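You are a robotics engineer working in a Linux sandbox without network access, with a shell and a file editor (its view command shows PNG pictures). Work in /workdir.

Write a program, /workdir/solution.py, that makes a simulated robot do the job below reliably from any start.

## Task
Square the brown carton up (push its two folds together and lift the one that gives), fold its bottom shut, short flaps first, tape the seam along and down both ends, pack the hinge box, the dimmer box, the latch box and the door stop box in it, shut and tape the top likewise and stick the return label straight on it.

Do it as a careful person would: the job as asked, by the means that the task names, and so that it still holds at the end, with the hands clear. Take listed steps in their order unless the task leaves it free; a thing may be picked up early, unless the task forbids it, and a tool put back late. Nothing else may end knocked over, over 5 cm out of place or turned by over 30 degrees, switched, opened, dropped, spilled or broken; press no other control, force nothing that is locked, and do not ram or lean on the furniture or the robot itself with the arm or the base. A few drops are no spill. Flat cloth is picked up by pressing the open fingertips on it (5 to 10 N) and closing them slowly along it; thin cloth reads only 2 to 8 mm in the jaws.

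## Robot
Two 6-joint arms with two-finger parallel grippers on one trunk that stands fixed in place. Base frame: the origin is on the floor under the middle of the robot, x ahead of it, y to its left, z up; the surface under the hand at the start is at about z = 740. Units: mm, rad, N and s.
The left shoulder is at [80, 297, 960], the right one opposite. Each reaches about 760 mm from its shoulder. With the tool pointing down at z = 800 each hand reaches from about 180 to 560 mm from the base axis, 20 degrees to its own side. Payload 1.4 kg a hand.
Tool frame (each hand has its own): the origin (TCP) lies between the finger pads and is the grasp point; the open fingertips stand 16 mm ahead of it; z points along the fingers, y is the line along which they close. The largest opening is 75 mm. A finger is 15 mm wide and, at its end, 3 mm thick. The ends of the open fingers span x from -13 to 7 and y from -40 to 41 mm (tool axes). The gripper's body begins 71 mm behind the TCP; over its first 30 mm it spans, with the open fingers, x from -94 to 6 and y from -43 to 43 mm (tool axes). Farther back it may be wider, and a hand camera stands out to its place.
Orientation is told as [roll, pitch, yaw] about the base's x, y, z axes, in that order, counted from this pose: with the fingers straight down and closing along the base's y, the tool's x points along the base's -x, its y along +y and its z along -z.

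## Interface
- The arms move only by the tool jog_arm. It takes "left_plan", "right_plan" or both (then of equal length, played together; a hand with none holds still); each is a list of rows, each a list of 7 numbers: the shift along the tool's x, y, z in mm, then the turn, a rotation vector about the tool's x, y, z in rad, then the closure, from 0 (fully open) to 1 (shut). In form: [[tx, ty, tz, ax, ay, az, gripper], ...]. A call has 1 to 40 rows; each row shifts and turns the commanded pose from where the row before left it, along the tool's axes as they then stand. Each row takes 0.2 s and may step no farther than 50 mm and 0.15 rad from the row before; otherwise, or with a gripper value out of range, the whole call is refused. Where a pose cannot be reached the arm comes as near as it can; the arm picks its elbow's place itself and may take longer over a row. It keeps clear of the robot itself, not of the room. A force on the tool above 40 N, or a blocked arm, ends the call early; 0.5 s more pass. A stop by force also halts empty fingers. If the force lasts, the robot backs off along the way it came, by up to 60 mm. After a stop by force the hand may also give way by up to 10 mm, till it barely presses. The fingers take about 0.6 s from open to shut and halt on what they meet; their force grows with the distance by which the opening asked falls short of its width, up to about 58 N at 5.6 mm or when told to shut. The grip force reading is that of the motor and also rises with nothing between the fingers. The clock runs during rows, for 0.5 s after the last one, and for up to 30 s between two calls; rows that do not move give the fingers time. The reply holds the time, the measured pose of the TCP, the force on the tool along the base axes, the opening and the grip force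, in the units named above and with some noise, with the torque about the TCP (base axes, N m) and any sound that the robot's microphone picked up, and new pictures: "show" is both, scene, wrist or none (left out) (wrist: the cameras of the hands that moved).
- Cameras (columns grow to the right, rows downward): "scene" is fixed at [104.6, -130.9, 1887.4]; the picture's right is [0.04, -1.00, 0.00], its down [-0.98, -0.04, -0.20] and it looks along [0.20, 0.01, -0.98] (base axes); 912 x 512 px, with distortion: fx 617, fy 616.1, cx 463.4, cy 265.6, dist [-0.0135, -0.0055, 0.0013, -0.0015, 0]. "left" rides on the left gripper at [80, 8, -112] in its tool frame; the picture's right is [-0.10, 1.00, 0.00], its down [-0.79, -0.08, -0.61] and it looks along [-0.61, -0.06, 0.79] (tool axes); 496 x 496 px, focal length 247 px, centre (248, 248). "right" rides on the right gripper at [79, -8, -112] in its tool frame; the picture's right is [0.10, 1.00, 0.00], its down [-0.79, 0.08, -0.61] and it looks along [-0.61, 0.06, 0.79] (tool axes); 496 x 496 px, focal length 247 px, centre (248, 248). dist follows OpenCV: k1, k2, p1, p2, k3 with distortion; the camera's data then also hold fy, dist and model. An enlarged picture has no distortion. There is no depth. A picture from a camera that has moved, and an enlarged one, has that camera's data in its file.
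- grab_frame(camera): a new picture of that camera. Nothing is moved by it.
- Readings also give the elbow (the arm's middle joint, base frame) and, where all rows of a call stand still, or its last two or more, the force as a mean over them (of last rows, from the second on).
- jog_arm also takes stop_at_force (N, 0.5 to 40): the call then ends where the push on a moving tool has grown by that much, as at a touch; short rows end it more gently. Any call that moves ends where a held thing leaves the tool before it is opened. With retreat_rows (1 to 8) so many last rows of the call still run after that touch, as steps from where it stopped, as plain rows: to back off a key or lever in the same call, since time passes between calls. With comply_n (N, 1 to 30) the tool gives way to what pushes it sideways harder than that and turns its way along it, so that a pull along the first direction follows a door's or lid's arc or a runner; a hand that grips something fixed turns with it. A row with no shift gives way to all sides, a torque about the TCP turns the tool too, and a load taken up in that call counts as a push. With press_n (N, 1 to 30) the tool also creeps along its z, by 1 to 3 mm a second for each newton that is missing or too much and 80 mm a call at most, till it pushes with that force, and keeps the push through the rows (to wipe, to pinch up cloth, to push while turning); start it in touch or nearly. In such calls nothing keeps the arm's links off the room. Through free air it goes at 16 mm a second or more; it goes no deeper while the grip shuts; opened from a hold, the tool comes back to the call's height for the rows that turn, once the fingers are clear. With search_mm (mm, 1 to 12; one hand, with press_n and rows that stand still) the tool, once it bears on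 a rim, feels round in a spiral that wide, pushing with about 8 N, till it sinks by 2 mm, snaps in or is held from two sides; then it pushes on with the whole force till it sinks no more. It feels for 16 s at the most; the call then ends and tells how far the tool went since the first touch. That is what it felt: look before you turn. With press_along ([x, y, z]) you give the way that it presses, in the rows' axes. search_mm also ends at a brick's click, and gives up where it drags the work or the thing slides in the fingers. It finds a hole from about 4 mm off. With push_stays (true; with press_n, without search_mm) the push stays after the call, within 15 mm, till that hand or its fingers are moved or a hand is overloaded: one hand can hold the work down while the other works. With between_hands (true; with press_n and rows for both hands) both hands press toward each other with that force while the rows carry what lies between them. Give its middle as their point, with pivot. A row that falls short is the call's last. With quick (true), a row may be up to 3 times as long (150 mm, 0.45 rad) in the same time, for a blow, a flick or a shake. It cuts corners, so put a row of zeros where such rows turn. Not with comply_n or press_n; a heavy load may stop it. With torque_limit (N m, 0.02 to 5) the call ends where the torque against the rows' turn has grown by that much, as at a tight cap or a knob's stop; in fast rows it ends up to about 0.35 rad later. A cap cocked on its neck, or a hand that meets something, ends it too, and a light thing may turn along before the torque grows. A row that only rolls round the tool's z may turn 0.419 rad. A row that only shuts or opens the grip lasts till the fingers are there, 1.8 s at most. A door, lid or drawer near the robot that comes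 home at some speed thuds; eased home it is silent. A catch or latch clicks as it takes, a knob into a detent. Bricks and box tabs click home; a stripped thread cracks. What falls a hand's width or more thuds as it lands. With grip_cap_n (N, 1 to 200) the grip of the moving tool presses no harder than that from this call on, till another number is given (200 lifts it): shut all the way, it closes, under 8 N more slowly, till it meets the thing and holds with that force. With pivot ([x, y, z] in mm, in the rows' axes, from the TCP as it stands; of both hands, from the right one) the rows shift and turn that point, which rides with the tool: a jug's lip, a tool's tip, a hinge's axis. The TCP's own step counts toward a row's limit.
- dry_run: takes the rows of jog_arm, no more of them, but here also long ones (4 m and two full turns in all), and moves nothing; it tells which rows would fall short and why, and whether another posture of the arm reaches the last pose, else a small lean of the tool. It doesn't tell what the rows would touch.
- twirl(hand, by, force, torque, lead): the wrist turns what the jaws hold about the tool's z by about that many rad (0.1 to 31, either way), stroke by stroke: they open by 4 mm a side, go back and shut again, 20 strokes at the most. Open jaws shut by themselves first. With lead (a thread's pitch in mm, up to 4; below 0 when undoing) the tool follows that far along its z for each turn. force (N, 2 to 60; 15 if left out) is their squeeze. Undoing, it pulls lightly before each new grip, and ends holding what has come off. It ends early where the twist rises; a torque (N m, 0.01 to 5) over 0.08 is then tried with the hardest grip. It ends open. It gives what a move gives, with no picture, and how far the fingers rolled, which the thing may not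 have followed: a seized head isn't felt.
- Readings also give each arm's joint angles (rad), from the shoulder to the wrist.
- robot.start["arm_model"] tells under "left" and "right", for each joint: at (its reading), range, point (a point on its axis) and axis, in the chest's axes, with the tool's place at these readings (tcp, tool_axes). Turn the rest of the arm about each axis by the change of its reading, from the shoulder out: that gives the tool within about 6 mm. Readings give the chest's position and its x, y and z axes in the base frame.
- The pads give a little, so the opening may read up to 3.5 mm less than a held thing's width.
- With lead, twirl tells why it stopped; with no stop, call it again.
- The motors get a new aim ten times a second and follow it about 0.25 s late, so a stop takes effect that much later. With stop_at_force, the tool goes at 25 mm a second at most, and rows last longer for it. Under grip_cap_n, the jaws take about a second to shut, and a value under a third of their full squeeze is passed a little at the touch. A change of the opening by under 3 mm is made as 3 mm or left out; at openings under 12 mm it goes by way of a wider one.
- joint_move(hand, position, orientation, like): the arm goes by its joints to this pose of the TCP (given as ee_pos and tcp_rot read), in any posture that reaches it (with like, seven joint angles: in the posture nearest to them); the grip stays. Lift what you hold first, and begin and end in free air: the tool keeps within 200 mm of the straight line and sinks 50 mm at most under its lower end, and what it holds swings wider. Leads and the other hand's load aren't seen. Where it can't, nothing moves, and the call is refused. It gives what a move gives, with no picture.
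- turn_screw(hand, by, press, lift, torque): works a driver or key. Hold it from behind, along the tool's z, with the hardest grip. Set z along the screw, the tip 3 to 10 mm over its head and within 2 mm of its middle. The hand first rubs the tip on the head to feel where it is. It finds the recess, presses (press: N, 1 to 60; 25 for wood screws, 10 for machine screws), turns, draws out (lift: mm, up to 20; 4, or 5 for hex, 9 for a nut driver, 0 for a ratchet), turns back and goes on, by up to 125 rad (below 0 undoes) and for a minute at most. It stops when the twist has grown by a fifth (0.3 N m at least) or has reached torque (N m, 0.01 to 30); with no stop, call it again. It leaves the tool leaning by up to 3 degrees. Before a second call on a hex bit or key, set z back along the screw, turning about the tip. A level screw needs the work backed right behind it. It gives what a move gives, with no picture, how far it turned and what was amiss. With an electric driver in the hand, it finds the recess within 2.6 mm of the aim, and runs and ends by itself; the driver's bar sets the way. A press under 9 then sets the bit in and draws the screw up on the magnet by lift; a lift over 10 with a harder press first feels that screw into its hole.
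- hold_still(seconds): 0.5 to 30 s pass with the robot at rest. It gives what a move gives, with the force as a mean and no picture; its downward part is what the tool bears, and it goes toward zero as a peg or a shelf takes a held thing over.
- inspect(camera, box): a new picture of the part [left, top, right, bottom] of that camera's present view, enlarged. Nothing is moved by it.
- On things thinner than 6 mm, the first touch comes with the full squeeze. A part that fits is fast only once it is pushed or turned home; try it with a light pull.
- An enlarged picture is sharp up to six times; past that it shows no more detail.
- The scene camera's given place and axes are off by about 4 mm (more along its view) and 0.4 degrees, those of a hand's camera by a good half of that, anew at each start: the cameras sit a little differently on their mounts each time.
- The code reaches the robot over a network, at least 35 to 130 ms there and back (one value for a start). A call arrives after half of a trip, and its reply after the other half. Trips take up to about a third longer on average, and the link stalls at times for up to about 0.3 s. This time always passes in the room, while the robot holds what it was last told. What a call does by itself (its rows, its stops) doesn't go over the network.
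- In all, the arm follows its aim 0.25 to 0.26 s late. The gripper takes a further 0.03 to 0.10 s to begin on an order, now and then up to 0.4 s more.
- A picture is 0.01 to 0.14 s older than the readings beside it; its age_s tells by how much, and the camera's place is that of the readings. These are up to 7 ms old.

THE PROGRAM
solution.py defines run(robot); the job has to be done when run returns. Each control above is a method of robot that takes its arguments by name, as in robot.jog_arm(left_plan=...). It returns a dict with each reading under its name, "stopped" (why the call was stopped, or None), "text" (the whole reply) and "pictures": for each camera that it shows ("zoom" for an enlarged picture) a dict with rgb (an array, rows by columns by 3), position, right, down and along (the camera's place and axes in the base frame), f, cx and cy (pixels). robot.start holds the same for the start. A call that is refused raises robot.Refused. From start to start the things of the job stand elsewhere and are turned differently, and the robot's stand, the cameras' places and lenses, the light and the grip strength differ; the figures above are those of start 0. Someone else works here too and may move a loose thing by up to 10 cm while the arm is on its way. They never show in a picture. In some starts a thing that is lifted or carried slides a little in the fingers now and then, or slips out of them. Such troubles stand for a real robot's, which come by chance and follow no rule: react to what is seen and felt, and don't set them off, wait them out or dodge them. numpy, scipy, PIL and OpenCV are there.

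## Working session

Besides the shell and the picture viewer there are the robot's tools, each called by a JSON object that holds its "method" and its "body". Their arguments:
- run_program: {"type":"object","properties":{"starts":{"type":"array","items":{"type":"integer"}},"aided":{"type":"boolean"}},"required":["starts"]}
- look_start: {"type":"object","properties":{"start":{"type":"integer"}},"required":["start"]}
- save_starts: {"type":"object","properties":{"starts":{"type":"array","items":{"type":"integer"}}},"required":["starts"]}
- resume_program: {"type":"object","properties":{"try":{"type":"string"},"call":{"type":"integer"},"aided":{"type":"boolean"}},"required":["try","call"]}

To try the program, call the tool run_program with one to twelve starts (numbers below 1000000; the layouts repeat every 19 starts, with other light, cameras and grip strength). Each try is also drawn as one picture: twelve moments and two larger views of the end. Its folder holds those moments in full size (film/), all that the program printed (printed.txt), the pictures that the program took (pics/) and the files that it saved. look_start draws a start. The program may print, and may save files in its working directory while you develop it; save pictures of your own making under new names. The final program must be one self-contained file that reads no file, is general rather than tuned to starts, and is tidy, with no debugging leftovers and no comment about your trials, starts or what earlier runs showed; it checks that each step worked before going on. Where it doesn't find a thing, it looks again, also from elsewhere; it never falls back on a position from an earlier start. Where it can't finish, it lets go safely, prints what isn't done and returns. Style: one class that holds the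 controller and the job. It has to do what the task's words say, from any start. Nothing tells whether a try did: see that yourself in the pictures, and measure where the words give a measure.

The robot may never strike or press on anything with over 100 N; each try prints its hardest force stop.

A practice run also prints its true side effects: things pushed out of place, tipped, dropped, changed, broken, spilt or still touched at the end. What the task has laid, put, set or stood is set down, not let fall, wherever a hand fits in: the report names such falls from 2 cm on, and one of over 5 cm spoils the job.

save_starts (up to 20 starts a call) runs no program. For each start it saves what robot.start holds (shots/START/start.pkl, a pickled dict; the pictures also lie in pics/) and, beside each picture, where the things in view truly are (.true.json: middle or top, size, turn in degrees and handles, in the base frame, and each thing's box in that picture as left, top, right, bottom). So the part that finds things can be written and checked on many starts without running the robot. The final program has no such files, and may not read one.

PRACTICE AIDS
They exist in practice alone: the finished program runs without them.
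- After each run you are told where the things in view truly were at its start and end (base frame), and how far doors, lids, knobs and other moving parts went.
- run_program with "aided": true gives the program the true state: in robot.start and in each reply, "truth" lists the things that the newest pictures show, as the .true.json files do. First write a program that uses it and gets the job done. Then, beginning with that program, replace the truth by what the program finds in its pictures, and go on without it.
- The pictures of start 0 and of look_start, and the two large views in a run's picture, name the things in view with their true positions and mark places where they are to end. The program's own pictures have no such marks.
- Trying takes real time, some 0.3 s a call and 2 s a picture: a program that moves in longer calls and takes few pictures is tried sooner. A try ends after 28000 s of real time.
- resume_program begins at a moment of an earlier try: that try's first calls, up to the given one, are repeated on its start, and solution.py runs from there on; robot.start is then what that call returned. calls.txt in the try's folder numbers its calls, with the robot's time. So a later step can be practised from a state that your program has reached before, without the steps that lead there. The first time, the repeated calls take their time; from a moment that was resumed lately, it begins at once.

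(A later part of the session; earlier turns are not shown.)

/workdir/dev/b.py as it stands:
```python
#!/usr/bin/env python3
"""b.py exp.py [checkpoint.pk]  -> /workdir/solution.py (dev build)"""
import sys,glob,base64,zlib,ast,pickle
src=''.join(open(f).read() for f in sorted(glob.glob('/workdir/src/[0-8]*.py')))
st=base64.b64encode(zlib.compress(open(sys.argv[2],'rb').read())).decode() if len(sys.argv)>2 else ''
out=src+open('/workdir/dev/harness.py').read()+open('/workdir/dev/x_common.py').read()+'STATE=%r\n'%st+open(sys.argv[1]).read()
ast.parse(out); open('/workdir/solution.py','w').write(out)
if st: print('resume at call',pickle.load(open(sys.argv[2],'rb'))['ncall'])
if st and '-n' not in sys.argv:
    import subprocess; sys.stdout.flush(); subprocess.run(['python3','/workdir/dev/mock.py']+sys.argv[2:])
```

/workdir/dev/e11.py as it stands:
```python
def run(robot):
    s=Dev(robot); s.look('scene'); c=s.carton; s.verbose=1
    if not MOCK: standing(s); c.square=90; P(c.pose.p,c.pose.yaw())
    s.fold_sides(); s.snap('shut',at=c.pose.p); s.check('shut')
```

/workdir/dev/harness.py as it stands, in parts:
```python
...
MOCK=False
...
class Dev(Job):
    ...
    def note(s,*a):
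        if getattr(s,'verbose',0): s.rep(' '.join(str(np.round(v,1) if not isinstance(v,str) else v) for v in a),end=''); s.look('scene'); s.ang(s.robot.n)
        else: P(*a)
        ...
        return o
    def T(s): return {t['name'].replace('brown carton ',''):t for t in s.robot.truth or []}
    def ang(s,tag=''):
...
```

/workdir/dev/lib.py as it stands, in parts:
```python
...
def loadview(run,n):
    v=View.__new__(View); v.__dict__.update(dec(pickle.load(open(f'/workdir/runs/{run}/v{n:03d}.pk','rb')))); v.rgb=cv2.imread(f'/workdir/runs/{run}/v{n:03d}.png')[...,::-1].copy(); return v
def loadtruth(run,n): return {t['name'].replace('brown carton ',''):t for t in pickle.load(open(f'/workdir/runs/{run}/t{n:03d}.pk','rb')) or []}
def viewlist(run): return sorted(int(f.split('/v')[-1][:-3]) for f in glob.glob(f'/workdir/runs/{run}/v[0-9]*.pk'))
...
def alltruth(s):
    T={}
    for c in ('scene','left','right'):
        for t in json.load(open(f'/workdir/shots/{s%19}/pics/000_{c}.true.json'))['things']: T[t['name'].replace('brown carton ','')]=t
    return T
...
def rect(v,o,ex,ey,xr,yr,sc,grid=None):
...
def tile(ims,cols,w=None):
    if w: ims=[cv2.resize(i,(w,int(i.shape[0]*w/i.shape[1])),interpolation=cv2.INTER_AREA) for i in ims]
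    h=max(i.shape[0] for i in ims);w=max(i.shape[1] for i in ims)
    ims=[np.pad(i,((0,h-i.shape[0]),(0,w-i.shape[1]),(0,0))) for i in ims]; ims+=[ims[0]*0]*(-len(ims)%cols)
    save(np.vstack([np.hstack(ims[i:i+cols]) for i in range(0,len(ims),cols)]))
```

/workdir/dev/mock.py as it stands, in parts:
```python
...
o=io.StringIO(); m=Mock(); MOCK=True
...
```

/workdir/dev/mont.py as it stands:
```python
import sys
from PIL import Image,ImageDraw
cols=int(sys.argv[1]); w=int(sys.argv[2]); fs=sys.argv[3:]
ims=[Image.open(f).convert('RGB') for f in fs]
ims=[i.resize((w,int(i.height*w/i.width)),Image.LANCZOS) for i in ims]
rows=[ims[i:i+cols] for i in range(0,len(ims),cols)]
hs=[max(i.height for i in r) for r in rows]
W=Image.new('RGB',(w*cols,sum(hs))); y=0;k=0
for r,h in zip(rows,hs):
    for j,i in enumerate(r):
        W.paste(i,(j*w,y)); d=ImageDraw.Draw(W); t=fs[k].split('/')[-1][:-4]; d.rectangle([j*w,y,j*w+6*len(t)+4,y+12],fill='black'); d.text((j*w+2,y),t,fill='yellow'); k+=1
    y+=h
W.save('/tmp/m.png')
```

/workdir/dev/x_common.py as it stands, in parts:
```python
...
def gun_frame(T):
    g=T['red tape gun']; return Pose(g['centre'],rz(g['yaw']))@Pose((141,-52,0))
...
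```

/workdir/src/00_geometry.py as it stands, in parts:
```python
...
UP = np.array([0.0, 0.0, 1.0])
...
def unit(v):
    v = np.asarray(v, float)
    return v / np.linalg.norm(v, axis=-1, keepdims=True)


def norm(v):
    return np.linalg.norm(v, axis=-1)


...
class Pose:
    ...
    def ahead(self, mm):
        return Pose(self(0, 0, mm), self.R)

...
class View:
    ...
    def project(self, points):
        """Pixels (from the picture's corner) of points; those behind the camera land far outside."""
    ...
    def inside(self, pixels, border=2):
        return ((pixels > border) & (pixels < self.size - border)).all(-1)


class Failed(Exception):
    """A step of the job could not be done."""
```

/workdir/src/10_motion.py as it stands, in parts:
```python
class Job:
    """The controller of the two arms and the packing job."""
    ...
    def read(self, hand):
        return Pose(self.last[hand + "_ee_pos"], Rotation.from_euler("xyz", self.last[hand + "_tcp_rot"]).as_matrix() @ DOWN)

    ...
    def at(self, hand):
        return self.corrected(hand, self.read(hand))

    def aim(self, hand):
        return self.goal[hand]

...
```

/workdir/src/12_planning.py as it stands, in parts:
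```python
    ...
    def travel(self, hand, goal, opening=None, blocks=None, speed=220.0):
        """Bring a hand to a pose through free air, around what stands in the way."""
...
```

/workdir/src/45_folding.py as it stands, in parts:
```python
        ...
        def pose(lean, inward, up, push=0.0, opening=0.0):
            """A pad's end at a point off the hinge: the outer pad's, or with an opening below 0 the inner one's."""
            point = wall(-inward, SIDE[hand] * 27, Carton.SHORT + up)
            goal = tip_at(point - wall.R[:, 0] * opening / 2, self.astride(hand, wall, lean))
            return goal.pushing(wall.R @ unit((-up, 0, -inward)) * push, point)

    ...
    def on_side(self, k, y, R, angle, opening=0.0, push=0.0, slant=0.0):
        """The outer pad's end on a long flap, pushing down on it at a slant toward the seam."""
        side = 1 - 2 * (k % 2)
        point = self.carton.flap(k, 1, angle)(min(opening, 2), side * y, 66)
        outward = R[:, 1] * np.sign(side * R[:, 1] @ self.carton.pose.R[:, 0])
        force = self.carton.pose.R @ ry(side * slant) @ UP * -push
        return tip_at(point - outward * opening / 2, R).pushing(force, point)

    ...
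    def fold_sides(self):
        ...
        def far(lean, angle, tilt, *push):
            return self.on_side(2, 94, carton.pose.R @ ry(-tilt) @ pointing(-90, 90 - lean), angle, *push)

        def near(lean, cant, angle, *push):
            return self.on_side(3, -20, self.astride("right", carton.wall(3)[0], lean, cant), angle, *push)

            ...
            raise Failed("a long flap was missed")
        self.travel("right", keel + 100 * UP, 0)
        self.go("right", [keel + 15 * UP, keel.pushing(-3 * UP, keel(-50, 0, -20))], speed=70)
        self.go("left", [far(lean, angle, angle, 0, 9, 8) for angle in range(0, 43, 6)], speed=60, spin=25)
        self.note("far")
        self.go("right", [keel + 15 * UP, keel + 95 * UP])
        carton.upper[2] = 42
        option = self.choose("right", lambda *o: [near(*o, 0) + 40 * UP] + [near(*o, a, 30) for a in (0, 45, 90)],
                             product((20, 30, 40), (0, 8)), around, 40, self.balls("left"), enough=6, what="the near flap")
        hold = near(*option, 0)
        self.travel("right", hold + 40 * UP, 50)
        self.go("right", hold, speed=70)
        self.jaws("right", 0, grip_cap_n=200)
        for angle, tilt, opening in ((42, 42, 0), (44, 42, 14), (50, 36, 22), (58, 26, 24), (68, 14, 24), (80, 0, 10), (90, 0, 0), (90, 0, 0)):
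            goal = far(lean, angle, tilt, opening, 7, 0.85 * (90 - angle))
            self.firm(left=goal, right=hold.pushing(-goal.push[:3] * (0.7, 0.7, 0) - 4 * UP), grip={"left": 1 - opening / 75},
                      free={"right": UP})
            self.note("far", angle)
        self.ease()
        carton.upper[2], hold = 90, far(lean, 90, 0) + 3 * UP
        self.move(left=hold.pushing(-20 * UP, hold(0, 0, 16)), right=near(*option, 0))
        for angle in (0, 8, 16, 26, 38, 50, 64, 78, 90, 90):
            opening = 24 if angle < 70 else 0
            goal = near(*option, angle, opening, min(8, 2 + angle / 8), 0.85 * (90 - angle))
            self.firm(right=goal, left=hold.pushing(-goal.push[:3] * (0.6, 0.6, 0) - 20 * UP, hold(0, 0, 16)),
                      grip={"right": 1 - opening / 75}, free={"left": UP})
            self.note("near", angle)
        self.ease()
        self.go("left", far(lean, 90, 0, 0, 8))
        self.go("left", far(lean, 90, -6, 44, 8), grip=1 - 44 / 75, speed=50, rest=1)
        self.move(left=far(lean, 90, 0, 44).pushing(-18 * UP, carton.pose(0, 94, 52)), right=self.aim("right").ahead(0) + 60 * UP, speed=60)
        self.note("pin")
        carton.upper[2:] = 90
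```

{"method": "resume_program", "body": {"try": "037_start8", "call": 145, "aided": true}}

```text
start 8: the program ran to its end; ended at 226 s after 55 calls; force stops 1, the hardest at 68 N; side effects: returns front bottom is still touched; picture: runs/047_start8/film.png
truly, at the start (base frame, mm): brown carton middle [353.0, 120.0, 742.0], turned -89.0 degrees; hinge box middle [352.0, 436.0, 754.0], turned -103.0 degrees; brown carton inside top [308.0, 119.0, 828.0], turned -89.0 degrees; dimmer box middle [543.0, 418.0, 759.0], turned -9.0 degrees; latch box middle [405.0, 316.0, 756.0], turned 115.0 degrees; door stop box middle [550.0, 297.0, 757.0], turned -1.0 degrees; return label middle [464.0, -403.0, 815.0], turned -89.0 degrees; brown carton back bottom flap middle [262.0, -52.0, 752.0], turned to 0.0 degrees (shut 90.0, open 0.0); brown carton back wall middle [356.0, -50.0, 752.0], turned to 178.0 degrees (shut 90.0, open 0.0); brown carton front bottom flap middle [259.0, 118.0, 742.0], turned to 0.0 degrees (shut 90.0, open 0.0); brown carton left bottom flap middle [262.0, 153.0, 749.0], turned to 0.0 degrees (shut 90.0, open 0.0); brown carton back top flap middle [450.0, -48.0, 752.0], turned to 0.0 degrees (shut 90.0, open 0.0); brown carton left wall middle [352.0, 155.0, 749.0], turned to 2.0 degrees (shut 90.0, open 0.0); brown carton front top flap middle [447.0, 122.0, 742.0], turned to 0.0 degrees (shut 90.0, open 0.0); brown carton left top flap middle [442.0, 157.0, 749.0], turned to 0.0 degrees (shut 90.0, open 0.0); red tape gun middle [379.0, -271.0, 769.0], turned 3.0 degrees
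truly, at the end (base frame, mm): brown carton middle [408.0, -47.0, 907.0], turned -55.0 degrees; hinge box middle [352.0, 436.0, 754.0], turned -103.0 degrees; brown carton inside top [478.0, 2.0, 954.0], turned -55.0 degrees; dimmer box middle [543.0, 418.0, 759.0], turned -9.0 degrees; latch box middle [405.0, 316.0, 756.0], turned 115.0 degrees; door stop box middle [550.0, 297.0, 757.0], turned -1.0 degrees; return label middle [464.0, -403.0, 815.0], turned -89.0 degrees; brown carton front bottom flap middle [403.0, -51.0, 1000.0], turned to -4.9 degrees (shut 90.0, open 0.0); brown carton right bottom flap middle [526.0, -64.0, 957.0], turned to 88.6 degrees (shut 90.0, open 0.0); brown carton left bottom flap middle [433.0, 63.0, 960.0], turned to 84.5 degrees (shut 90.0, open 0.0); brown carton left wall middle [411.0, 100.0, 909.0], turned to 87.9 degrees (shut 90.0, open 0.0); brown carton left top flap middle [413.0, 101.0, 819.0], turned to -0.2 degrees (shut 90.0, open 0.0); brown carton back bottom flap middle [528.0, 29.0, 993.0], turned to 42.7 degrees (shut 90.0, open 0.0); brown carton right wall middle [551.0, -100.0, 909.0], turned to 87.9 degrees (shut 90.0, open 0.0); brown carton front top flap middle [410.0, -47.0, 813.0], turned to -1.2 degrees (shut 90.0, open 0.0); brown carton back wall middle [554.0, 47.0, 912.0], turned to 92.1 degrees (shut 90.0, open 0.0)
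truly, parts that move: brown carton back bottom flap turns from 90 (shut) to 0 (open) degrees: 0 at the start, -5.6 to 62.2 on the way, 42.7 at the end; brown carton back wall turns from 90 (shut) to 0 (open) degrees: 178 at the start, 92.1 to 178 on the way, 92.1 at the end; brown carton front bottom flap turns from 90 (shut) to 0 (open) degrees: 0 at the start, -11.4 to 1.3 on the way, -4.9 at the end; brown carton left bottom flap turns from 90 (shut) to 0 (open) degrees: 0 at the start, 0 to 91.1 on the way, 84.5 at the end; brown carton back top flap turns from 90 (shut) to 0 (open) degrees: 0 at the start, 0 to 17.4 on the way, 17.1 at the end; brown carton left wall turns from 90 (shut) to 0 (open) degrees: 2 at the start, 2 to 87.9 on the way, 87.9 at the end; brown carton front top flap turns from 90 (shut) to 0 (open) degrees: 0 at the start, -6.2 to 0.9 on the way, -1.2 at the end; brown carton left top flap turns from 90 (shut) to 0 (open) degrees: 0 at the start, -0.2 to 0 on the way, -0.2 at the end
42 |l e(-5,-7,-1) P(-4,-3,-5) w3 |r e(-4,-4,-3) P(3,2,-4) w3   160 Bbf=41 fbf=-6 lbf=84 lw=87 rbf=88 (343,-68,876) -54.0
far 44 |l e(-3,-6,-1) P(-2,-2,-6) w14 |r e(-4,-4,-3) P(3,2,-4) w3   162 Bbf=42 fbf=-6 lbf=84 lw=87 rbf=88 (343,-68,876) -54.0
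far 50 |l e(0,-3,3) P(-1,-1,-6) w22 |r e(-4,-3,-3) P(3,2,-4) w3   164 Bbf=43 fbf=-6 lbf=84 lw=87 rbf=88 (343,-68,876) -54.0
far 58 |l e(4,0,4) P(0,-1,-7) w22 |r e(-4,-3,-3) P(3,2,-4) w3   166 Bbf=49 fbf=-6 lbf=85 lw=87 rbf=88 (343,-68,876) -54.0
far 68 |l e(3,0,3) P(0,0,-8) w22 |r e(-4,-3,-3) P(3,2,-4) w3   168 Bbf=62 fbf=-6 lbf=87 lw=87 rbf=89 (343,-67,876) -54.0
far 80 |l e(21,12,26) P(1,0,-8) w13 |r e(6,4,-3) P(2,2,-4) w2   170 Bbf=47 fbf=-9 ftf=-2 lbf=85 lw=87 rbf=89 (355,-59,876) -54.0
far 90 |l e(29,7,35) P(2,-3,-13) w12 |r e(12,3,-4) P(1,1,-4) w2   172 Bbf=49 fbf=-10 ftf=-2 lbf=85 lw=87 rbf=88 (364,-60,876) -56.0
far 90 |l e(29,6,35) P(1,-3,-13) w12 |r e(12,2,-4) P(0,1,-4) w2   174 Bbf=49 fbf=-11 ftf=-2 lbf=85 lw=87 rbf=88 (364,-60,876) -56.0
near 0 |l e(27,10,24) P(-1,-1,-20) w12 |r e(17,7,3) P(2,1,0) w24   177 Bbf=52 Btf=17 lbf=85 lw=87 rbf=88 (368,-58,877) -55.0
near 8 |l e(24,9,21) P(-5,-1,-20) w13 |r e(8,5,-1) P(1,1,-1) w24   179 Bbf=54 Btf=17 lbf=86 lw=87 rbf=88 (368,-58,876) -55.0
  [180] STOP stopped in row 2 (left hand): the force on the tool passed its limit at 68 N (the readings
near 16 |l e(0,0,0) P(0,0,0) w0 |r e(0,0,0) P(0,0,0) w24   181 Bbf=43 lbf=86 lw=87 rbf=88 (375,-69,876) -54.0
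near 26 |l e(-157,70,-85) P(-9,-1,-20) w0 |r e(6,4,-1) P(1,1,-2) w24   183 Bbf=43 lbf=84 lw=87 rbf=88 (382,-65,876) -53.0
near 38 |l e(-77,32,-77) P(3,-7,-20) w0 |r e(3,2,-6) P(1,1,-3) w24   185 Bbf=43 lbf=84 lw=87 rbf=88 (389,-60,876) -53.0
near 50 |l e(-72,33,-76) P(3,-6,-20) w0 |r e(-2,-2,-8) P(0,0,-4) w24   187 Bbf=43 lbf=84 lw=87 rbf=88 (392,-58,876) -53.0
near 64 |l e(-68,37,-77) P(4,-5,-20) w0 |r e(-9,-7,-8) P(-1,0,-3) w24   189 Bbf=43 lbf=84 lw=87 rbf=88 (393,-58,876) -53.0
near 78 |l e(-64,39,-77) P(5,-5,-20) w0 |r e(-10,-5,9) P(-2,-1,-3) w3   191 Bbf=42 fbf=-5 lbf=84 lw=87 rbf=88 (401,-52,876) -55.0
near 90 |l e(-61,40,-76) P(5,-5,-20) w0 |r e(-10,-6,21) P(-2,-1,-5) w3   193 Bbf=42 fbf=-7 lbf=84 lw=87 rbf=88 (402,-51,876) -55.0
near 90 |l e(-60,40,-76) P(5,-5,-20) w0 |r e(-2,0,21) P(0,0,-10) w3   195 Bbf=42 fbf=-9 ftf=-6 lbf=84 lw=87 rbf=88 (410,-46,876) -55.0
pin |l e(-87,63,-81) P(0,0,-18) w44 |r e(-3,-2,-6) P(0,0,0) w2   199 Bbf=42 fbf=-4 lbf=84 lw=87 rbf=88 (408,-47,907) -55.0
CK shut call 200 t=226
```

```bash
cd /workdir && python3 - <<'E'
p='src/45_folding.py'; s=open(p).read()
s=s.replace("((42, 42, 0), (44, 42, 14), (50, 36, 22), (58, 26, 24), (68, 14, 24), (80, 0, 10), (90, 0, 0), (90, 0, 0))","((42, 42, 0), (46, 42, 16), (52, 36, 30), (60, 26, 36), (70, 14, 36), (80, 0, 36), (90, -10, 36), (91, -10, 36), (91, -10, 0))")
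s=s.replace("opening, 7, 0.85","opening, 8, 0.85").replace("opening = 24 if angle < 70 else 0","opening = 36").replace("far(lean, 90, 0) + 3","far(lean, 90, -10) + 3").replace("far(lean, 90, 0, 0, 8)","far(lean, 90, -10, 0, 8)").replace("90, -6, 44","90, -10, 44")
s=s.replace('''            self.note("far", angle)
''','''            self.note("far", angle)
            self.on_track("left")
''').replace('''            self.note("near", angle)
''','''            self.note("near", angle)
            self.on_track("left", "right")
''').replace("(20, 30, 40), (0, 8)","(20, 30, 40), (0, 4)").replace("on_side(3, -20","on_side(3, -35")
open(p,'w').write(s)
p='src/10_motion.py'; s=open(p).read()
s+='''
    def on_track(self, *hands, within=18.0):
        for hand in hands:
            if norm(self.at(hand)(self.point[hand]) - self.aim(hand)(self.point[hand])) > within:
                raise Failed("the %s hand was held back" % hand)
'''
open(p,'w').write(s)
E
python3 dev/b.py dev/e11.py runs/037_start8/ck_shifted.pk
```

```text
resume at call 145
Traceback (most recent call last):
  File "/workdir/dev/mock.py", line 22, in <module>
    with contextlib.redirect_stdout(o): run(m)
                                        ~~~^^^
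  File "<string>", line 1031, in run
  File "<string>", line 884, in fold_sides
  File "<string>", line 469, in on_track
Failed: the left hand was held back

# right the short flaps [-8] 2 (0.0s)
# left the far flap [42] 6 (0.0s)
!! right the near flap [20, 4] -7 (0.0s)
  !! room right -6.9 call 155
  !! room right -3.2 call 156
mock: 27 s
```

{"method": "resume_program", "body": {"try": "037_start8", "call": 145, "aided": true}}

```text
start 8: the program crashed; ended at 187 s after 10 calls; force stops 0; side effects: returns back bottom is still touched; picture: runs/048_start8/film.png
truly, at the start (base frame, mm): brown carton middle [353.0, 120.0, 742.0], turned -89.0 degrees; hinge box middle [352.0, 436.0, 754.0], turned -103.0 degrees; brown carton inside top [308.0, 119.0, 828.0], turned -89.0 degrees; dimmer box middle [543.0, 418.0, 759.0], turned -9.0 degrees; latch box middle [405.0, 316.0, 756.0], turned 115.0 degrees; door stop box middle [550.0, 297.0, 757.0], turned -1.0 degrees; return label middle [464.0, -403.0, 815.0], turned -89.0 degrees; brown carton back bottom flap middle [262.0, -52.0, 752.0], turned to 0.0 degrees (shut 90.0, open 0.0); brown carton back wall middle [356.0, -50.0, 752.0], turned to 178.0 degrees (shut 90.0, open 0.0); brown carton front bottom flap middle [259.0, 118.0, 742.0], turned to 0.0 degrees (shut 90.0, open 0.0); brown carton left bottom flap middle [262.0, 153.0, 749.0], turned to 0.0 degrees (shut 90.0, open 0.0); brown carton back top flap middle [450.0, -48.0, 752.0], turned to 0.0 degrees (shut 90.0, open 0.0); brown carton left wall middle [352.0, 155.0, 749.0], turned to 2.0 degrees (shut 90.0, open 0.0); brown carton front top flap middle [447.0, 122.0, 742.0], turned to 0.0 degrees (shut 90.0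, open 0.0); brown carton left top flap middle [442.0, 157.0, 749.0], turned to 0.0 degrees (shut 90.0, open 0.0); red tape gun middle [379.0, -271.0, 769.0], turned 3.0 degrees
truly, at the end (base frame, mm): brown carton middle [340.0, -70.0, 876.0], turned -55.0 degrees; hinge box middle [352.0, 436.0, 754.0], turned -103.0 degrees; brown carton inside top [411.0, -20.0, 921.0], turned -55.0 degrees; dimmer box middle [543.0, 418.0, 759.0], turned -9.0 degrees; latch box middle [405.0, 316.0, 756.0], turned 115.0 degrees; door stop box middle [550.0, 297.0, 757.0], turned -1.0 degrees; return label middle [464.0, -403.0, 815.0], turned -89.0 degrees; brown carton left bottom flap middle [366.0, 42.0, 927.0], turned to 84.4 degrees (shut 90.0, open 0.0); brown carton front bottom flap middle [340.0, -70.0, 970.0], turned to -0.6 degrees (shut 90.0, open 0.0); brown carton back bottom flap middle [462.0, 9.0, 960.0], turned to 41.0 degrees (shut 90.0, open 0.0); brown carton left wall middle [343.0, 78.0, 876.0], turned to 88.1 degrees (shut 90.0, open 0.0); brown carton back wall middle [486.0, 26.0, 876.0], turned to 91.9 degrees (shut 90.0, open 0.0); brown carton right bottom flap middle [459.0, -86.0, 924.0], turned to 88.5 degrees (shut 90.0, open 0.0); brown carton left top flap middle [343.0, 78.0, 787.0], turned to -0.0 degrees (shut 90.0, open 0.0); brown carton right wall middle [483.0, -122.0, 876.0], turned to 88.1 degrees (shut 90.0, open 0.0); brown carton back top flap middle [485.0, 25.0, 783.0], turned to 0.3 degrees (shut 90.0, open 0.0)
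truly, parts that move: brown carton back bottom flap turns from 90 (shut) to 0 (open) degrees: 0 at the start, -5.6 to 41 on the way, 41 at the end; brown carton back wall turns from 90 (shut) to 0 (open) degrees: 178 at the start, 91.9 to 178 on the way, 91.9 at the end; brown carton front bottom flap turns from 90 (shut) to 0 (open) degrees: 0 at the start, -0.6 to 0 on the way, -0.6 at the end; brown carton left bottom flap turns from 90 (shut) to 0 (open) degrees: 0 at the start, 0 to 92.4 on the way, 84.4 at the end; brown carton back top flap turns from 90 (shut) to 0 (open) degrees: 0 at the start, 0 to 1.1 on the way, 0.3 at the end; brown carton left wall turns from 90 (shut) to 0 (open) degrees: 2 at the start, 2 to 88.1 on the way, 88.1 at the end; brown carton front top flap turns from 90 (shut) to 0 (open) degrees: 0 at the start, -0.2 to 0.9 on the way, 0.9 at the end; brown carton left top flap turns from 90 (shut) to 0 (open) degrees: 0 at the start, 0 to 0 on the way, -0 at the end
[418.5 -18.5 876. ] 34.9
# right the short flaps [-8] 3 (0.0s)
# left the far flap [42] 6 (0.0s)
far |l e(-5,-7,-1) P(-1,-1,-9) w3 |r e(0,-3,-4) P(0,0,-3) w0   154 Bbf=41 lbf=92 lw=88 rbf=94 (340,-70,876) -55.0
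!! right the near flap [20, 4] -7 (0.0s)
Traceback (most recent call last):
  File "solution.py", line 1031, in run
    s.fold_sides(); s.snap('shut',at=c.pose.p); s.check('shut')
    ~~~~~~~~~~~~^^
  File "solution.py", line 873, in fold_sides
    option = self.choose("right", lambda *o: [near(*o, 0) + 40 * UP] + [near(*o, a, 30) for a in (0, 45, 90)],
  File "solution.py", line 951, in choose
    if r<least and not MOCK: raise Failed('no room for %s'%k.get('what'))
                             ^^^^^^^^^^^^^^^^^^^^^^^^^^^^^^^^^^^^^^^^^^^^
<run_path>.Failed: no room for the near flap
```

```bash
cd /workdir && python3 - <<'E'
p='src/45_folding.py'; s=open(p).read()
s=s.replace("[near(*o, 0) + 40 * UP] + [near(*o, a, 30) for a in (0, 45, 90)]","[near(o[0], 25, 0).ahead(-40)] + [near(*o, a, 30) for a in (0, 45, 90)]").replace("(20, 30, 40), (0, 4)","(25, 15, 35), (6, 12)")
s=s.replace('self.travel("right", hold + 40 * UP, 50)','self.travel("right", near(option[0], 25, 0).ahead(-40), 50)')
open(p,'w').write(s)
p='dev/harness.py'; s=open(p).read()
s=s.replace("    def T(s):","    def on_track(s,*a,**k):\n        if not MOCK: Job.on_track(s,*a,**k)\n    def T(s):")
open(p,'w').write(s)
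E
python3 dev/b.py dev/e11.py runs/037_start8/ck_shifted.pk
```

```text
resume at call 145
# right the short flaps [-8] 2 (0.0s)
# left the far flap [42] 6 (0.0s)
# right the near flap [25, 12] 6 (0.0s)
mock: 50 s
```

{"method": "resume_program", "body": {"try": "037_start8", "call": 145, "aided": true}}

```text
start 8: the program ran to its end; ended at 224 s after 57 calls; force stops 0; side effects: returns back bottom is still touched; returns front bottom is still touched; picture: runs/049_start8/film.png
truly, at the start (base frame, mm): brown carton middle [353.0, 120.0, 742.0], turned -89.0 degrees; hinge box middle [352.0, 436.0, 754.0], turned -103.0 degrees; brown carton inside top [308.0, 119.0, 828.0], turned -89.0 degrees; dimmer box middle [543.0, 418.0, 759.0], turned -9.0 degrees; latch box middle [405.0, 316.0, 756.0], turned 115.0 degrees; door stop box middle [550.0, 297.0, 757.0], turned -1.0 degrees; return label middle [464.0, -403.0, 815.0], turned -89.0 degrees; brown carton back bottom flap middle [262.0, -52.0, 752.0], turned to 0.0 degrees (shut 90.0, open 0.0); brown carton back wall middle [356.0, -50.0, 752.0], turned to 178.0 degrees (shut 90.0, open 0.0); brown carton front bottom flap middle [259.0, 118.0, 742.0], turned to 0.0 degrees (shut 90.0, open 0.0); brown carton left bottom flap middle [262.0, 153.0, 749.0], turned to 0.0 degrees (shut 90.0, open 0.0); brown carton back top flap middle [450.0, -48.0, 752.0], turned to 0.0 degrees (shut 90.0, open 0.0); brown carton left wall middle [352.0, 155.0, 749.0], turned to 2.0 degrees (shut 90.0, open 0.0); brown carton front top flap middle [447.0, 122.0, 742.0], turned to 0.0 degrees (shut 90.0, open 0.0); brown carton left top flap middle [442.0, 157.0, 749.0], turned to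 0.0 degrees (shut 90.0, open 0.0); red tape gun middle [379.0, -271.0, 769.0], turned 3.0 degrees
truly, at the end (base frame, mm): brown carton middle [346.0, -66.0, 876.0], turned -54.0 degrees; hinge box middle [352.0, 436.0, 754.0], turned -103.0 degrees; brown carton inside top [416.0, -15.0, 921.0], turned -54.0 degrees; dimmer box middle [543.0, 418.0, 759.0], turned -9.0 degrees; latch box middle [405.0, 316.0, 756.0], turned 115.0 degrees; door stop box middle [550.0, 297.0, 757.0], turned -1.0 degrees; return label middle [464.0, -403.0, 815.0], turned -89.0 degrees; brown carton left bottom flap middle [370.0, 45.0, 923.0], turned to 90.0 degrees (shut 90.0, open 0.0); brown carton left wall middle [346.0, 81.0, 876.0], turned to 87.7 degrees (shut 90.0, open 0.0); brown carton right bottom flap middle [465.0, -80.0, 923.0], turned to 90.0 degrees (shut 90.0, open 0.0); brown carton front bottom flap middle [380.0, -41.0, 927.0], turned to 90.3 degrees (shut 90.0, open 0.0); brown carton back bottom flap middle [455.0, 5.0, 927.0], turned to 90.3 degrees (shut 90.0, open 0.0); brown carton right wall middle [490.0, -116.0, 876.0], turned to 87.7 degrees (shut 90.0, open 0.0); brown carton back wall middle [490.0, 31.0, 876.0], turned to 92.3 degrees (shut 90.0, open 0.0); brown carton left top flap middle [346.0, 81.0, 787.0], turned to -0.0 degrees (shut 90.0, open 0.0); brown carton front top flap middle [346.0, -66.0, 783.0], turned to 1.3 degrees (shut 90.0, open 0.0)
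truly, parts that move: brown carton back bottom flap turns from 90 (shut) to 0 (open) degrees: 0 at the start, -5.6 to 90.3 on the way, 90.3 at the end; brown carton back wall turns from 90 (shut) to 0 (open) degrees: 178 at the start, 92 to 178 on the way, 92.3 at the end; brown carton front bottom flap turns from 90 (shut) to 0 (open) degrees: 0 at the start, -10.4 to 90.3 on the way, 90.3 at the end; brown carton left bottom flap turns from 90 (shut) to 0 (open) degrees: 0 at the start, 0 to 91.5 on the way, 90 at the end; brown carton back top flap turns from 90 (shut) to 0 (open) degrees: 0 at the start, 0 to 6.4 on the way, 6.3 at the end; brown carton left wall turns from 90 (shut) to 0 (open) degrees: 2 at the start, 2 to 88 on the way, 87.7 at the end; brown carton front top flap turns from 90 (shut) to 0 (open) degrees: 0 at the start, -0.6 to 1.3 on the way, 1.3 at the end; brown carton left top flap turns from 90 (shut) to 0 (open) degrees: 0 at the start, 0 to 0 on the way, -0 at the end
-4) w3   160 Bbf=41 fbf=-9 lbf=84 lw=87 rbf=88 (344,-67,876) -54.0
far 46 |l e(-5,-6,-3) P(-3,-2,-7) w16 |r e(-5,-5,-2) P(3,3,-4) w3   162 Bbf=47 fbf=-9 lbf=85 lw=87 rbf=88 (344,-67,876) -54.0
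far 52 |l e(-2,-4,-1) P(-1,-2,-7) w31 |r e(-4,-4,-2) P(3,3,-4) w3   164 Bbf=50 fbf=-9 lbf=85 lw=87 rbf=88 (345,-67,876) -54.0
far 60 |l e(1,-1,0) P(0,-1,-8) w36 |r e(-4,-4,-2) P(3,3,-4) w3   166 Bbf=57 Btf=2 fbf=-9 lbf=86 lw=87 rbf=89 (345,-66,876) -54.0
far 70 |l e(3,1,0) P(1,0,-8) w36 |r e(-2,-3,-2) P(3,3,-4) w3   168 Bbf=68 Btf=3 fbf=-10 lbf=87 lw=87 rbf=89 (347,-65,876) -54.0
far 80 |l e(6,6,-3) P(1,1,-8) w36 |r e(-2,-2,-2) P(2,3,-4) w3   170 Bbf=80 Btf=4 fbf=-10 lbf=88 lw=87 rbf=89 (348,-65,876) -54.0
far 90 |l e(7,7,-1) P(1,1,-7) w36 |r e(-2,-2,-2) P(2,3,-4) w3   172 Bbf=90 Btf=4 fbf=-10 lbf=90 lw=87 rbf=90 (348,-65,876) -54.0
far 91 |l e(6,5,0) P(1,0,-7) w36 |r e(-2,-2,-2) P(2,3,-4) w3   174 Bbf=90 Btf=4 fbf=-10 lbf=90 lw=87 rbf=90 (348,-65,876) -54.0
far 91 |l e(1,1,3) P(0,0,-7) w0 |r e(-4,-3,-2) P(2,3,-4) w3   176 Bbf=90 Btf=2 fbf=-10 lbf=90 lw=87 rbf=90 (346,-66,876) -54.0
near 0 |l e(-4,1,-5) P(-1,-1,-20) w0 |r e(6,2,1) P(2,1,0) w36   179 Bbf=90 fbf=2 lbf=90 lw=87 rbf=90 (343,-68,876) -54.0
near 8 |l e(-5,0,-5) P(-1,-1,-20) w0 |r e(2,-1,0) P(2,1,-1) w36   181 Bbf=90 fbf=6 lbf=90 lw=87 rbf=90 (343,-68,876) -54.0
near 16 |l e(-3,1,-5) P(-1,-2,-20) w0 |r e(0,-2,1) P(2,2,-2) w36   183 Bbf=90 fbf=10 lbf=90 lw=87 rbf=90 (344,-67,876) -54.0
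near 26 |l e(-1,3,-5) P(0,-3,-20) w0 |r e(-2,-3,2) P(3,3,-3) w36   185 Bbf=90 Btf=2 fbf=15 lbf=90 lw=87 rbf=90 (347,-65,876) -54.0
near 38 |l e(2,4,-5) P(0,-3,-20) w0 |r e(-7,-6,-1) P(3,3,-6) w36   187 Bbf=90 Btf=5 fbf=20 lbf=90 lw=87 rbf=90 (350,-63,876) -54.0
near 50 |l e(3,5,-5) P(0,-4,-20) w0 |r e(-5,-4,-3) P(4,4,-8) w36   189 Bbf=90 Btf=6 fbf=35 lbf=90 lw=87 rbf=90 (351,-62,876) -54.0
near 64 |l e(3,5,-5) P(0,-4,-20) w0 |r e(-1,0,-6) P(3,3,-8) w36   191 Bbf=90 Btf=6 fbf=61 lbf=90 lw=87 rbf=90 (351,-62,876) -54.0
near 78 |l e(1,2,-4) P(1,-5,-20) w0 |r e(-4,-2,-6) P(2,2,-8) w36   193 Bbf=90 fbf=80 lbf=90 lw=87 rbf=90 (348,-64,876) -54.0
near 90 |l e(1,2,-4) P(2,-5,-20) w0 |r e(-6,-4,-2) P(1,1,-7) w36   195 Bbf=90 fbf=90 lbf=90 lw=87 rbf=90 (347,-65,876) -54.0
near 90 |l e(1,2,-3) P(2,-5,-20) w0 |r e(-6,-3,-2) P(1,2,-7) w36   197 Bbf=90 fbf=90 lbf=90 lw=87 rbf=90 (347,-65,876) -54.0
pin |l e(-2,2,-3) P(0,0,-18) w44 |r e(-1,-1,-1) P(0,0,0) w36   201 Bbf=90 fbf=90 lbf=90 lw=87 rbf=90 (346,-66,876) -54.0
CK shut call 202 t=224
```

```bash
cd /workdir && for r in 022 023; do echo "== $r"; sed -n '/^STATE=/,$p' runs/${r}_start8/solution.py | tail -n +2; done; ls runs/022_start8/*.png runs/023_start8/*.png runs/021_start8/*.png | grep -v '/v[0-9]' | tr '\n' ' '
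```

```text
== 022
def flat_frame(T):
    ins=T['inside']; C=rz(ins['yaw']+90); return Pose(vec(*ins['top'][:2],740)+C@vec(44.5,0,0),C)
def tip(P,R): return Pose(P,R).ahead(-16)
def front_frame(T):
    c=T['brown carton']; return Pose(vec(*c['centre'][:2],740),rz(c['yaw']+90))
def gun_frame(T):
    g=T['red tape gun']; return Pose(g['centre'],rz(g['yaw']))@Pose((141,-52,0))
UP=np.column_stack([(0,0,-1),(0,-1,0),(-1,0,0)]).astype(float)
def lookat(s,h,cam,at,up=(0,0,1)):
    z=unit(vec(at)-vec(cam)); R=axes(z,y=-vec(up)); return Pose(cam,R)@s.mount[h].inv()
def gunR(psi,phi):
    d=vec(cos(psi),sin(psi),0); z=vec(0,0,1)
    u=-z*cos(phi)-d*sin(phi); v=-d*cos(phi)+z*sin(phi)
    return np.column_stack([u,v,np.cross(u,v)])
def run(robot):
    s=Dev(robot); s.look('scene'); F=flat_frame(s.T()); G=gun_frame(s.T()); s.G0=G; s.F0=F
    H=Pose((-205,34,-3),ry(-25)@DOWN); g=G@H; com=vec(-125,45,0); W=3.4
    s.move(right=g+(0,0,90),left=Pose((380,260,900),rz(-60)@ry(-25)@DOWN),grip={'right':.25,'left':1},joints=True,speed=220,rest=1)
    s.settle(right=g+(0,0,40)); s.settle(right=g); s.jaws('right',0); s.hold=G.inv()@s.at('right')
    s.load['right']=(W,s.hold.inv()(com))
    s.go('right',g+(0,0,90),speed=80,rest=3); s.rep('lift',['right'])
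    G2=Pose((350,20,783),rz(110))
    s.go('right',G2@s.hold+(0,0,70),rest=2); s.rep('over',['right']); s.go('right',G2@s.hold,speed=50,rest=1)
    s.load['right']=None; s.go('right',G2@s.hold,rest=2); s.jaws('right',55); s.go('right',G2@s.hold+(0,0,70))
    s.look('scene'); G2=gun_frame(s.T()); P(G2.p,G2.yaw())
    H=Pose((-184,34,-3),ry(-15)@rz(180)@DOWN); g=G2@H
    s.go('right',g+(0,0,70),joints=True,spin=42); s.settle(right=g+(0,0,40)); s.snap('pre','right'); s.settle(right=g); s.jaws('right',0); s.hold=G2.inv()@s.at('right'); s.rep('shut',['right'])
    s.load['right']=(W,s.hold.inv()(com))
    s.go('right',g+(0,0,130),speed=80,rest=3); s.rep('lift',['right'])
    U=Pose((400,-140,830),gunR(110,30))
    s.go('right',U@s.hold,joints=True,rest=4); s.rep('up',['right'])
    s.snap('up','left'); s.snap('upr','right'); s.snap('ups',at=U(-50,0,0)); P(s.T().get('red tape gun'),(s.at('right')@s.hold.inv())(-141,52,0))
    s.check('up')
== 023
def flat_frame(T):
    ins=T['inside']; C=rz(ins['yaw']+90); return Pose(vec(*ins['top'][:2],740)+C@vec(44.5,0,0),C)
def tip(P,R): return Pose(P,R).ahead(-16)
def front_frame(T):
    c=T['brown carton']; return Pose(vec(*c['centre'][:2],740),rz(c['yaw']+90))
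def gun_frame(T):
    g=T['red tape gun']; return Pose(g['centre'],rz(g['yaw']))@Pose((141,-52,0))
UP=np.column_stack([(0,0,-1),(0,-1,0),(-1,0,0)]).astype(float)
def lookat(s,h,cam,at,up=(0,0,1)):
    z=unit(vec(at)-vec(cam)); R=axes(z,y=-vec(up)); return Pose(cam,R)@s.mount[h].inv()
def gunR(psi,phi):
    d=vec(cos(psi),sin(psi),0); z=vec(0,0,1)
    u=-z*cos(phi)-d*sin(phi); v=-d*cos(phi)+z*sin(phi)
    return np.column_stack([u,v,np.cross(u,v)])
def run(robot):
    s=Dev(robot); s.look('scene')
    RL=rz(-70)@ry(-50)@DOWN; c=vec(7,0,16); Lp=vec(310,130,752)
    s.go('left',Pose(Lp-RL@c+(0,0,40),RL),joints=True); s.go('left',[Pose(Lp-RL@c-(0,0,3),RL),Pose(Lp-RL@c-(0,0,3),RL).pushing((0,0,-14),Lp)],speed=50)
    d=rz(100)[:,0]; A=vec(385,-135,765.5)
    def gp(t,phi,dz=0,f=0,pull=0):
        p=A+d*t+(0,0,dz); return (Pose(p,gunR(100,phi))@s.hold).pushing(vec(0,0,-f)+d*pull,p)
    def rep(tag):
        G=s.at('right')@s.hold.inv(); P(tag,'roller',rz(-100)@(G.p-A),'F',rz(-100)@s.force('right'),'phi',np.degrees(np.arcsin(G.R[2,1])),'cant',np.degrees(np.arcsin(G.R[2,2])),s.last.get('sound'))
        s.snap(tag,at=A+d*80,r=120); s.snap(tag+'l','left',at=A+d*60,r=90)
    s.go('right',[gp(0,20,20),gp(0,20,-1),gp(0,20,-1,6)],speed=50,rest=3); rep('press')
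    s.go('right',[gp(60,20,-1,6)],speed=50,rest=3); rep('p60')
    s.go('right',[gp(130,20,-1,6)],speed=50,rest=3); rep('p130')
    s.check('laid')
    s.go('right',[gp(130,20,-1,0),gp(150,20,40)],speed=50,rest=3); rep('lift')
    print(s.last['text']); print(list(s.T()))
runs/021_start8/at.png runs/021_start8/film.png runs/021_start8/lift.png runs/021_start8/liftr.png runs/021_start8/pre.png runs/021_start8/up.png runs/021_start8/upr.png runs/021_start8/ups.png runs/022_start8/film.png runs/022_start8/pre.png runs/022_start8/up.png runs/022_start8/upr.png runs/022_start8/ups.png runs/023_start8/film.png runs/023_start8/lift.png runs/023_start8/liftl.png runs/023_start8/p130.png runs/023_start8/p130l.png runs/023_start8/p60.png runs/023_start8/p60l.png runs/023_start8/press.png runs/023_start8/pressl.png 
```

```bash
cd /workdir && cat > /tmp/a.py <<'E'
exec(open('/workdir/dev/lib.py').read())
exec(open('/workdir/dev/x_common.py').read())
G=gun_frame(alltruth(8)); best=[]
for run in ('021_start8','022_start8','006_start8'):
    for n in viewlist(run):
        v=loadview(run,n); T=loadtruth(run,n)
        if 'red tape gun' in T:
            G=gun_frame(T); u=v.project(G(-50,40,0)); k=v.f[0]/norm(G(-50,40,0)-v.pose.p)
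            if v.inside(u,40): best.append((k,run,n,u))
best.sort(key=lambda b:-b[0]); print([(round(b[0],2),b[1],b[2]) for b in best[:10]])
ims=[]
for k,run,n,u in best[:6]:
    v=loadview(run,n); r=int(130*k); ims.append(cv2.resize(cv2.getRectSubPix(v.rgb,(2*r,2*r),tuple(u)),(460,460),interpolation=cv2.INTER_CUBIC))
tile(ims,3)
E
python3 /tmp/a.py
```

```text
[(np.float64(1.46), '021_start8', 39), (np.float64(1.46), '021_start8', 35), (np.float64(1.03), '021_start8', 43), (np.float64(1.02), '021_start8', 44), (np.float64(1.01), '022_start8', 52), (np.float64(0.88), '021_start8', 40), (np.float64(0.84), '021_start8', 31), (np.float64(0.72), '006_start8', 14), (np.float64(0.71), '006_start8', 8), (np.float64(0.7), '021_start8', 38)]
```

View /tmp/m.png

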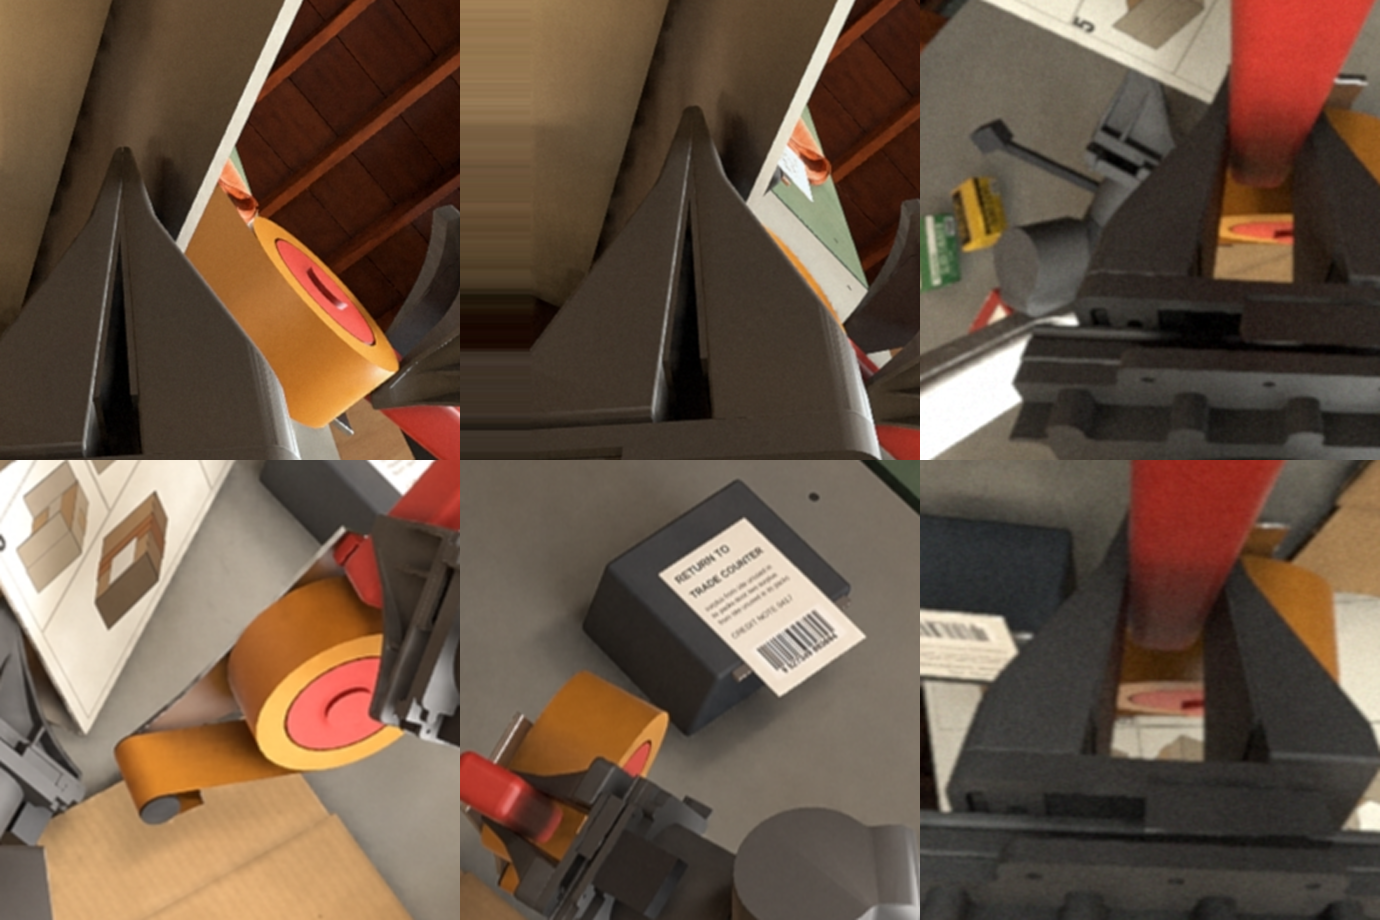

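```bash
cd /workdir && cat > /tmp/a.py <<'E'
exec(open('/workdir/dev/lib.py').read())
exec(open('/workdir/dev/x_common.py').read())
import os
best=[]
for run in sorted(os.listdir('/workdir/runs')):
    if run[:3] in('021','022','023'): continue
    for n in viewlist(run):
        try: T=loadtruth(run,n)
        except Exception: continue
        if 'red tape gun' in T:
            v=loadview(run,n)
            G=gun_frame(T); u=v.project(G(-50,40,0)); d=G(-50,40,0)-v.pose.p; k=v.f[0]/norm(d)
            if v.inside(u,60) and -unit(d)[2]>.8: best.append((k,run,n,u))
best.sort(key=lambda b:-b[0]); print([(round(b[0],2),b[1],b[2]) for b in best[:6]])
ims=[]
for k,run,n,u in best[:2]:
    v=loadview(run,n); G=gun_frame(loadtruth(run,n)); ims.append(rect(v,G(0,0,24),G.R[:,0],G.R[:,1],(-310,40),(-40,130),3,20))
tile(ims,1)
E
python3 /tmp/a.py; ls runs/00[2-5]*/ | grep png | grep -v '^v[0-9]' | tr '\n' ' '
```

```text
[(np.float64(2.45), '024_start8', 71), (np.float64(2.01), '025_start8', 74), (np.float64(2.0), '025_start8', 95), (np.float64(1.99), '025_start8', 79), (np.float64(1.95), '025_start8', 89), (np.float64(0.82), '016_start8', 56)]
card.png cart.png film.png gun.png card.png film.png gun.png z0.png z1.png z2.png z3.png a0.png a115.png a15.png a45.png a90.png b.png film.png l0.png l1.png r0.png r1.png film.png l00.png l01.png l02.png l03.png l04.png l05.png l06.png l07.png l08.png l09.png l10.png l11.png l12.png l13.png l14.png l15.png l16.png l17.png l18.png l19.png r00.png r01.png r02.png r03.png r04.png r05.png r06.png r07.png r08.png r09.png r10.png r11.png r12.png r13.png r14.png r15.png r16.png r17.png r18.png r19.png s0.png s1.png film.png l00.png l01.png l02.png l03.png l04.png l05.png l06.png l07.png l08.png l09.png l10.png l11.png l12.png l13.png l14.png l15.png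 l16.png l17.png l18.png l19.png r00.png r01.png r02.png r03.png r04.png r05.png r06.png r07.png r08.png r09.png r10.png r11.png r12.png r13.png r14.png r15.png r16.png r17.png r18.png r19.png s0.png s1.png 
```

View /tmp/m.png

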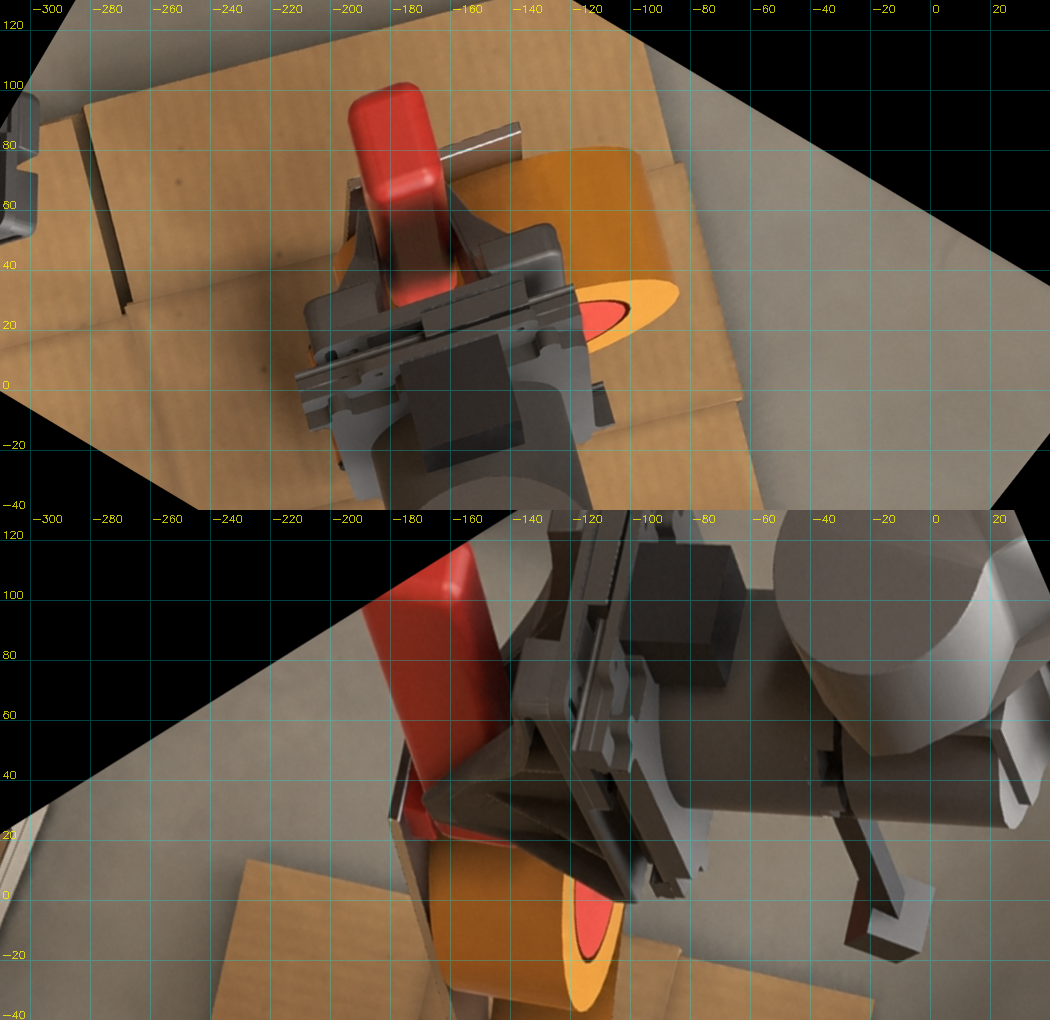

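```bash
cd /workdir && ls runs/002_start6 runs/003_start6 runs/004_start6 | tr '\n' ' '; python3 dev/mont.py 2 620 runs/003_start6/gun.png runs/003_start6/card.png
```

```text
runs/002_start6: calls.txt card.png cart.png film.png gun.png printed.txt solution.py  runs/003_start6: calls.txt card.pkl card.png film.png gun.pkl gun.png printed.txt solution.py v0.pkl v0.png v1.pkl v1.png v2.pkl v2.png v3.pkl v3.png z0.pkl z0.png z1.pkl z1.png z2.pkl z2.png z3.pkl z3.png  runs/004_start6: a0.pkl a0.png a115.pkl a115.png a15.pkl a15.png a45.pkl a45.png a90.pkl a90.png b.pkl b.png calls.txt film.png l0.pkl l0.png l1.pkl l1.png printed.txt r0.pkl r0.png r1.pkl r1.png solution.py 
```

View /tmp/m.png

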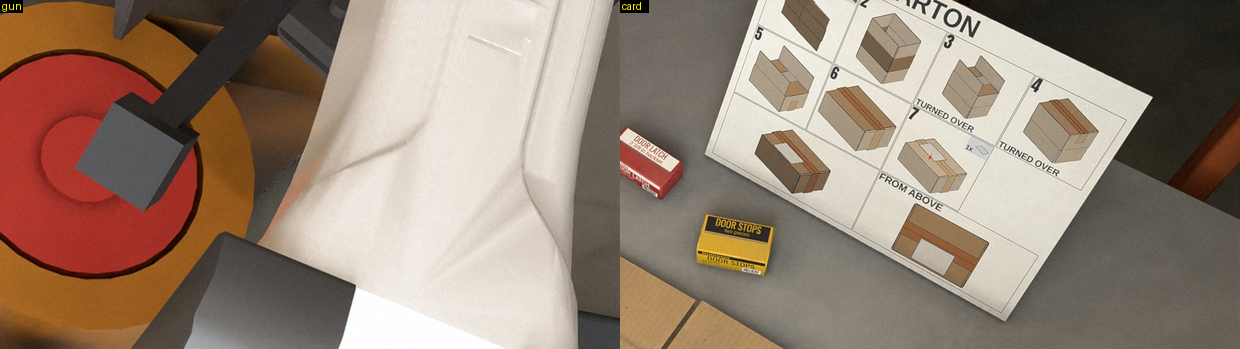

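```bash
cd /workdir && python3 dev/mont.py 4 370 runs/003_start6/z[0-3].png
```

```text
(no output)
```

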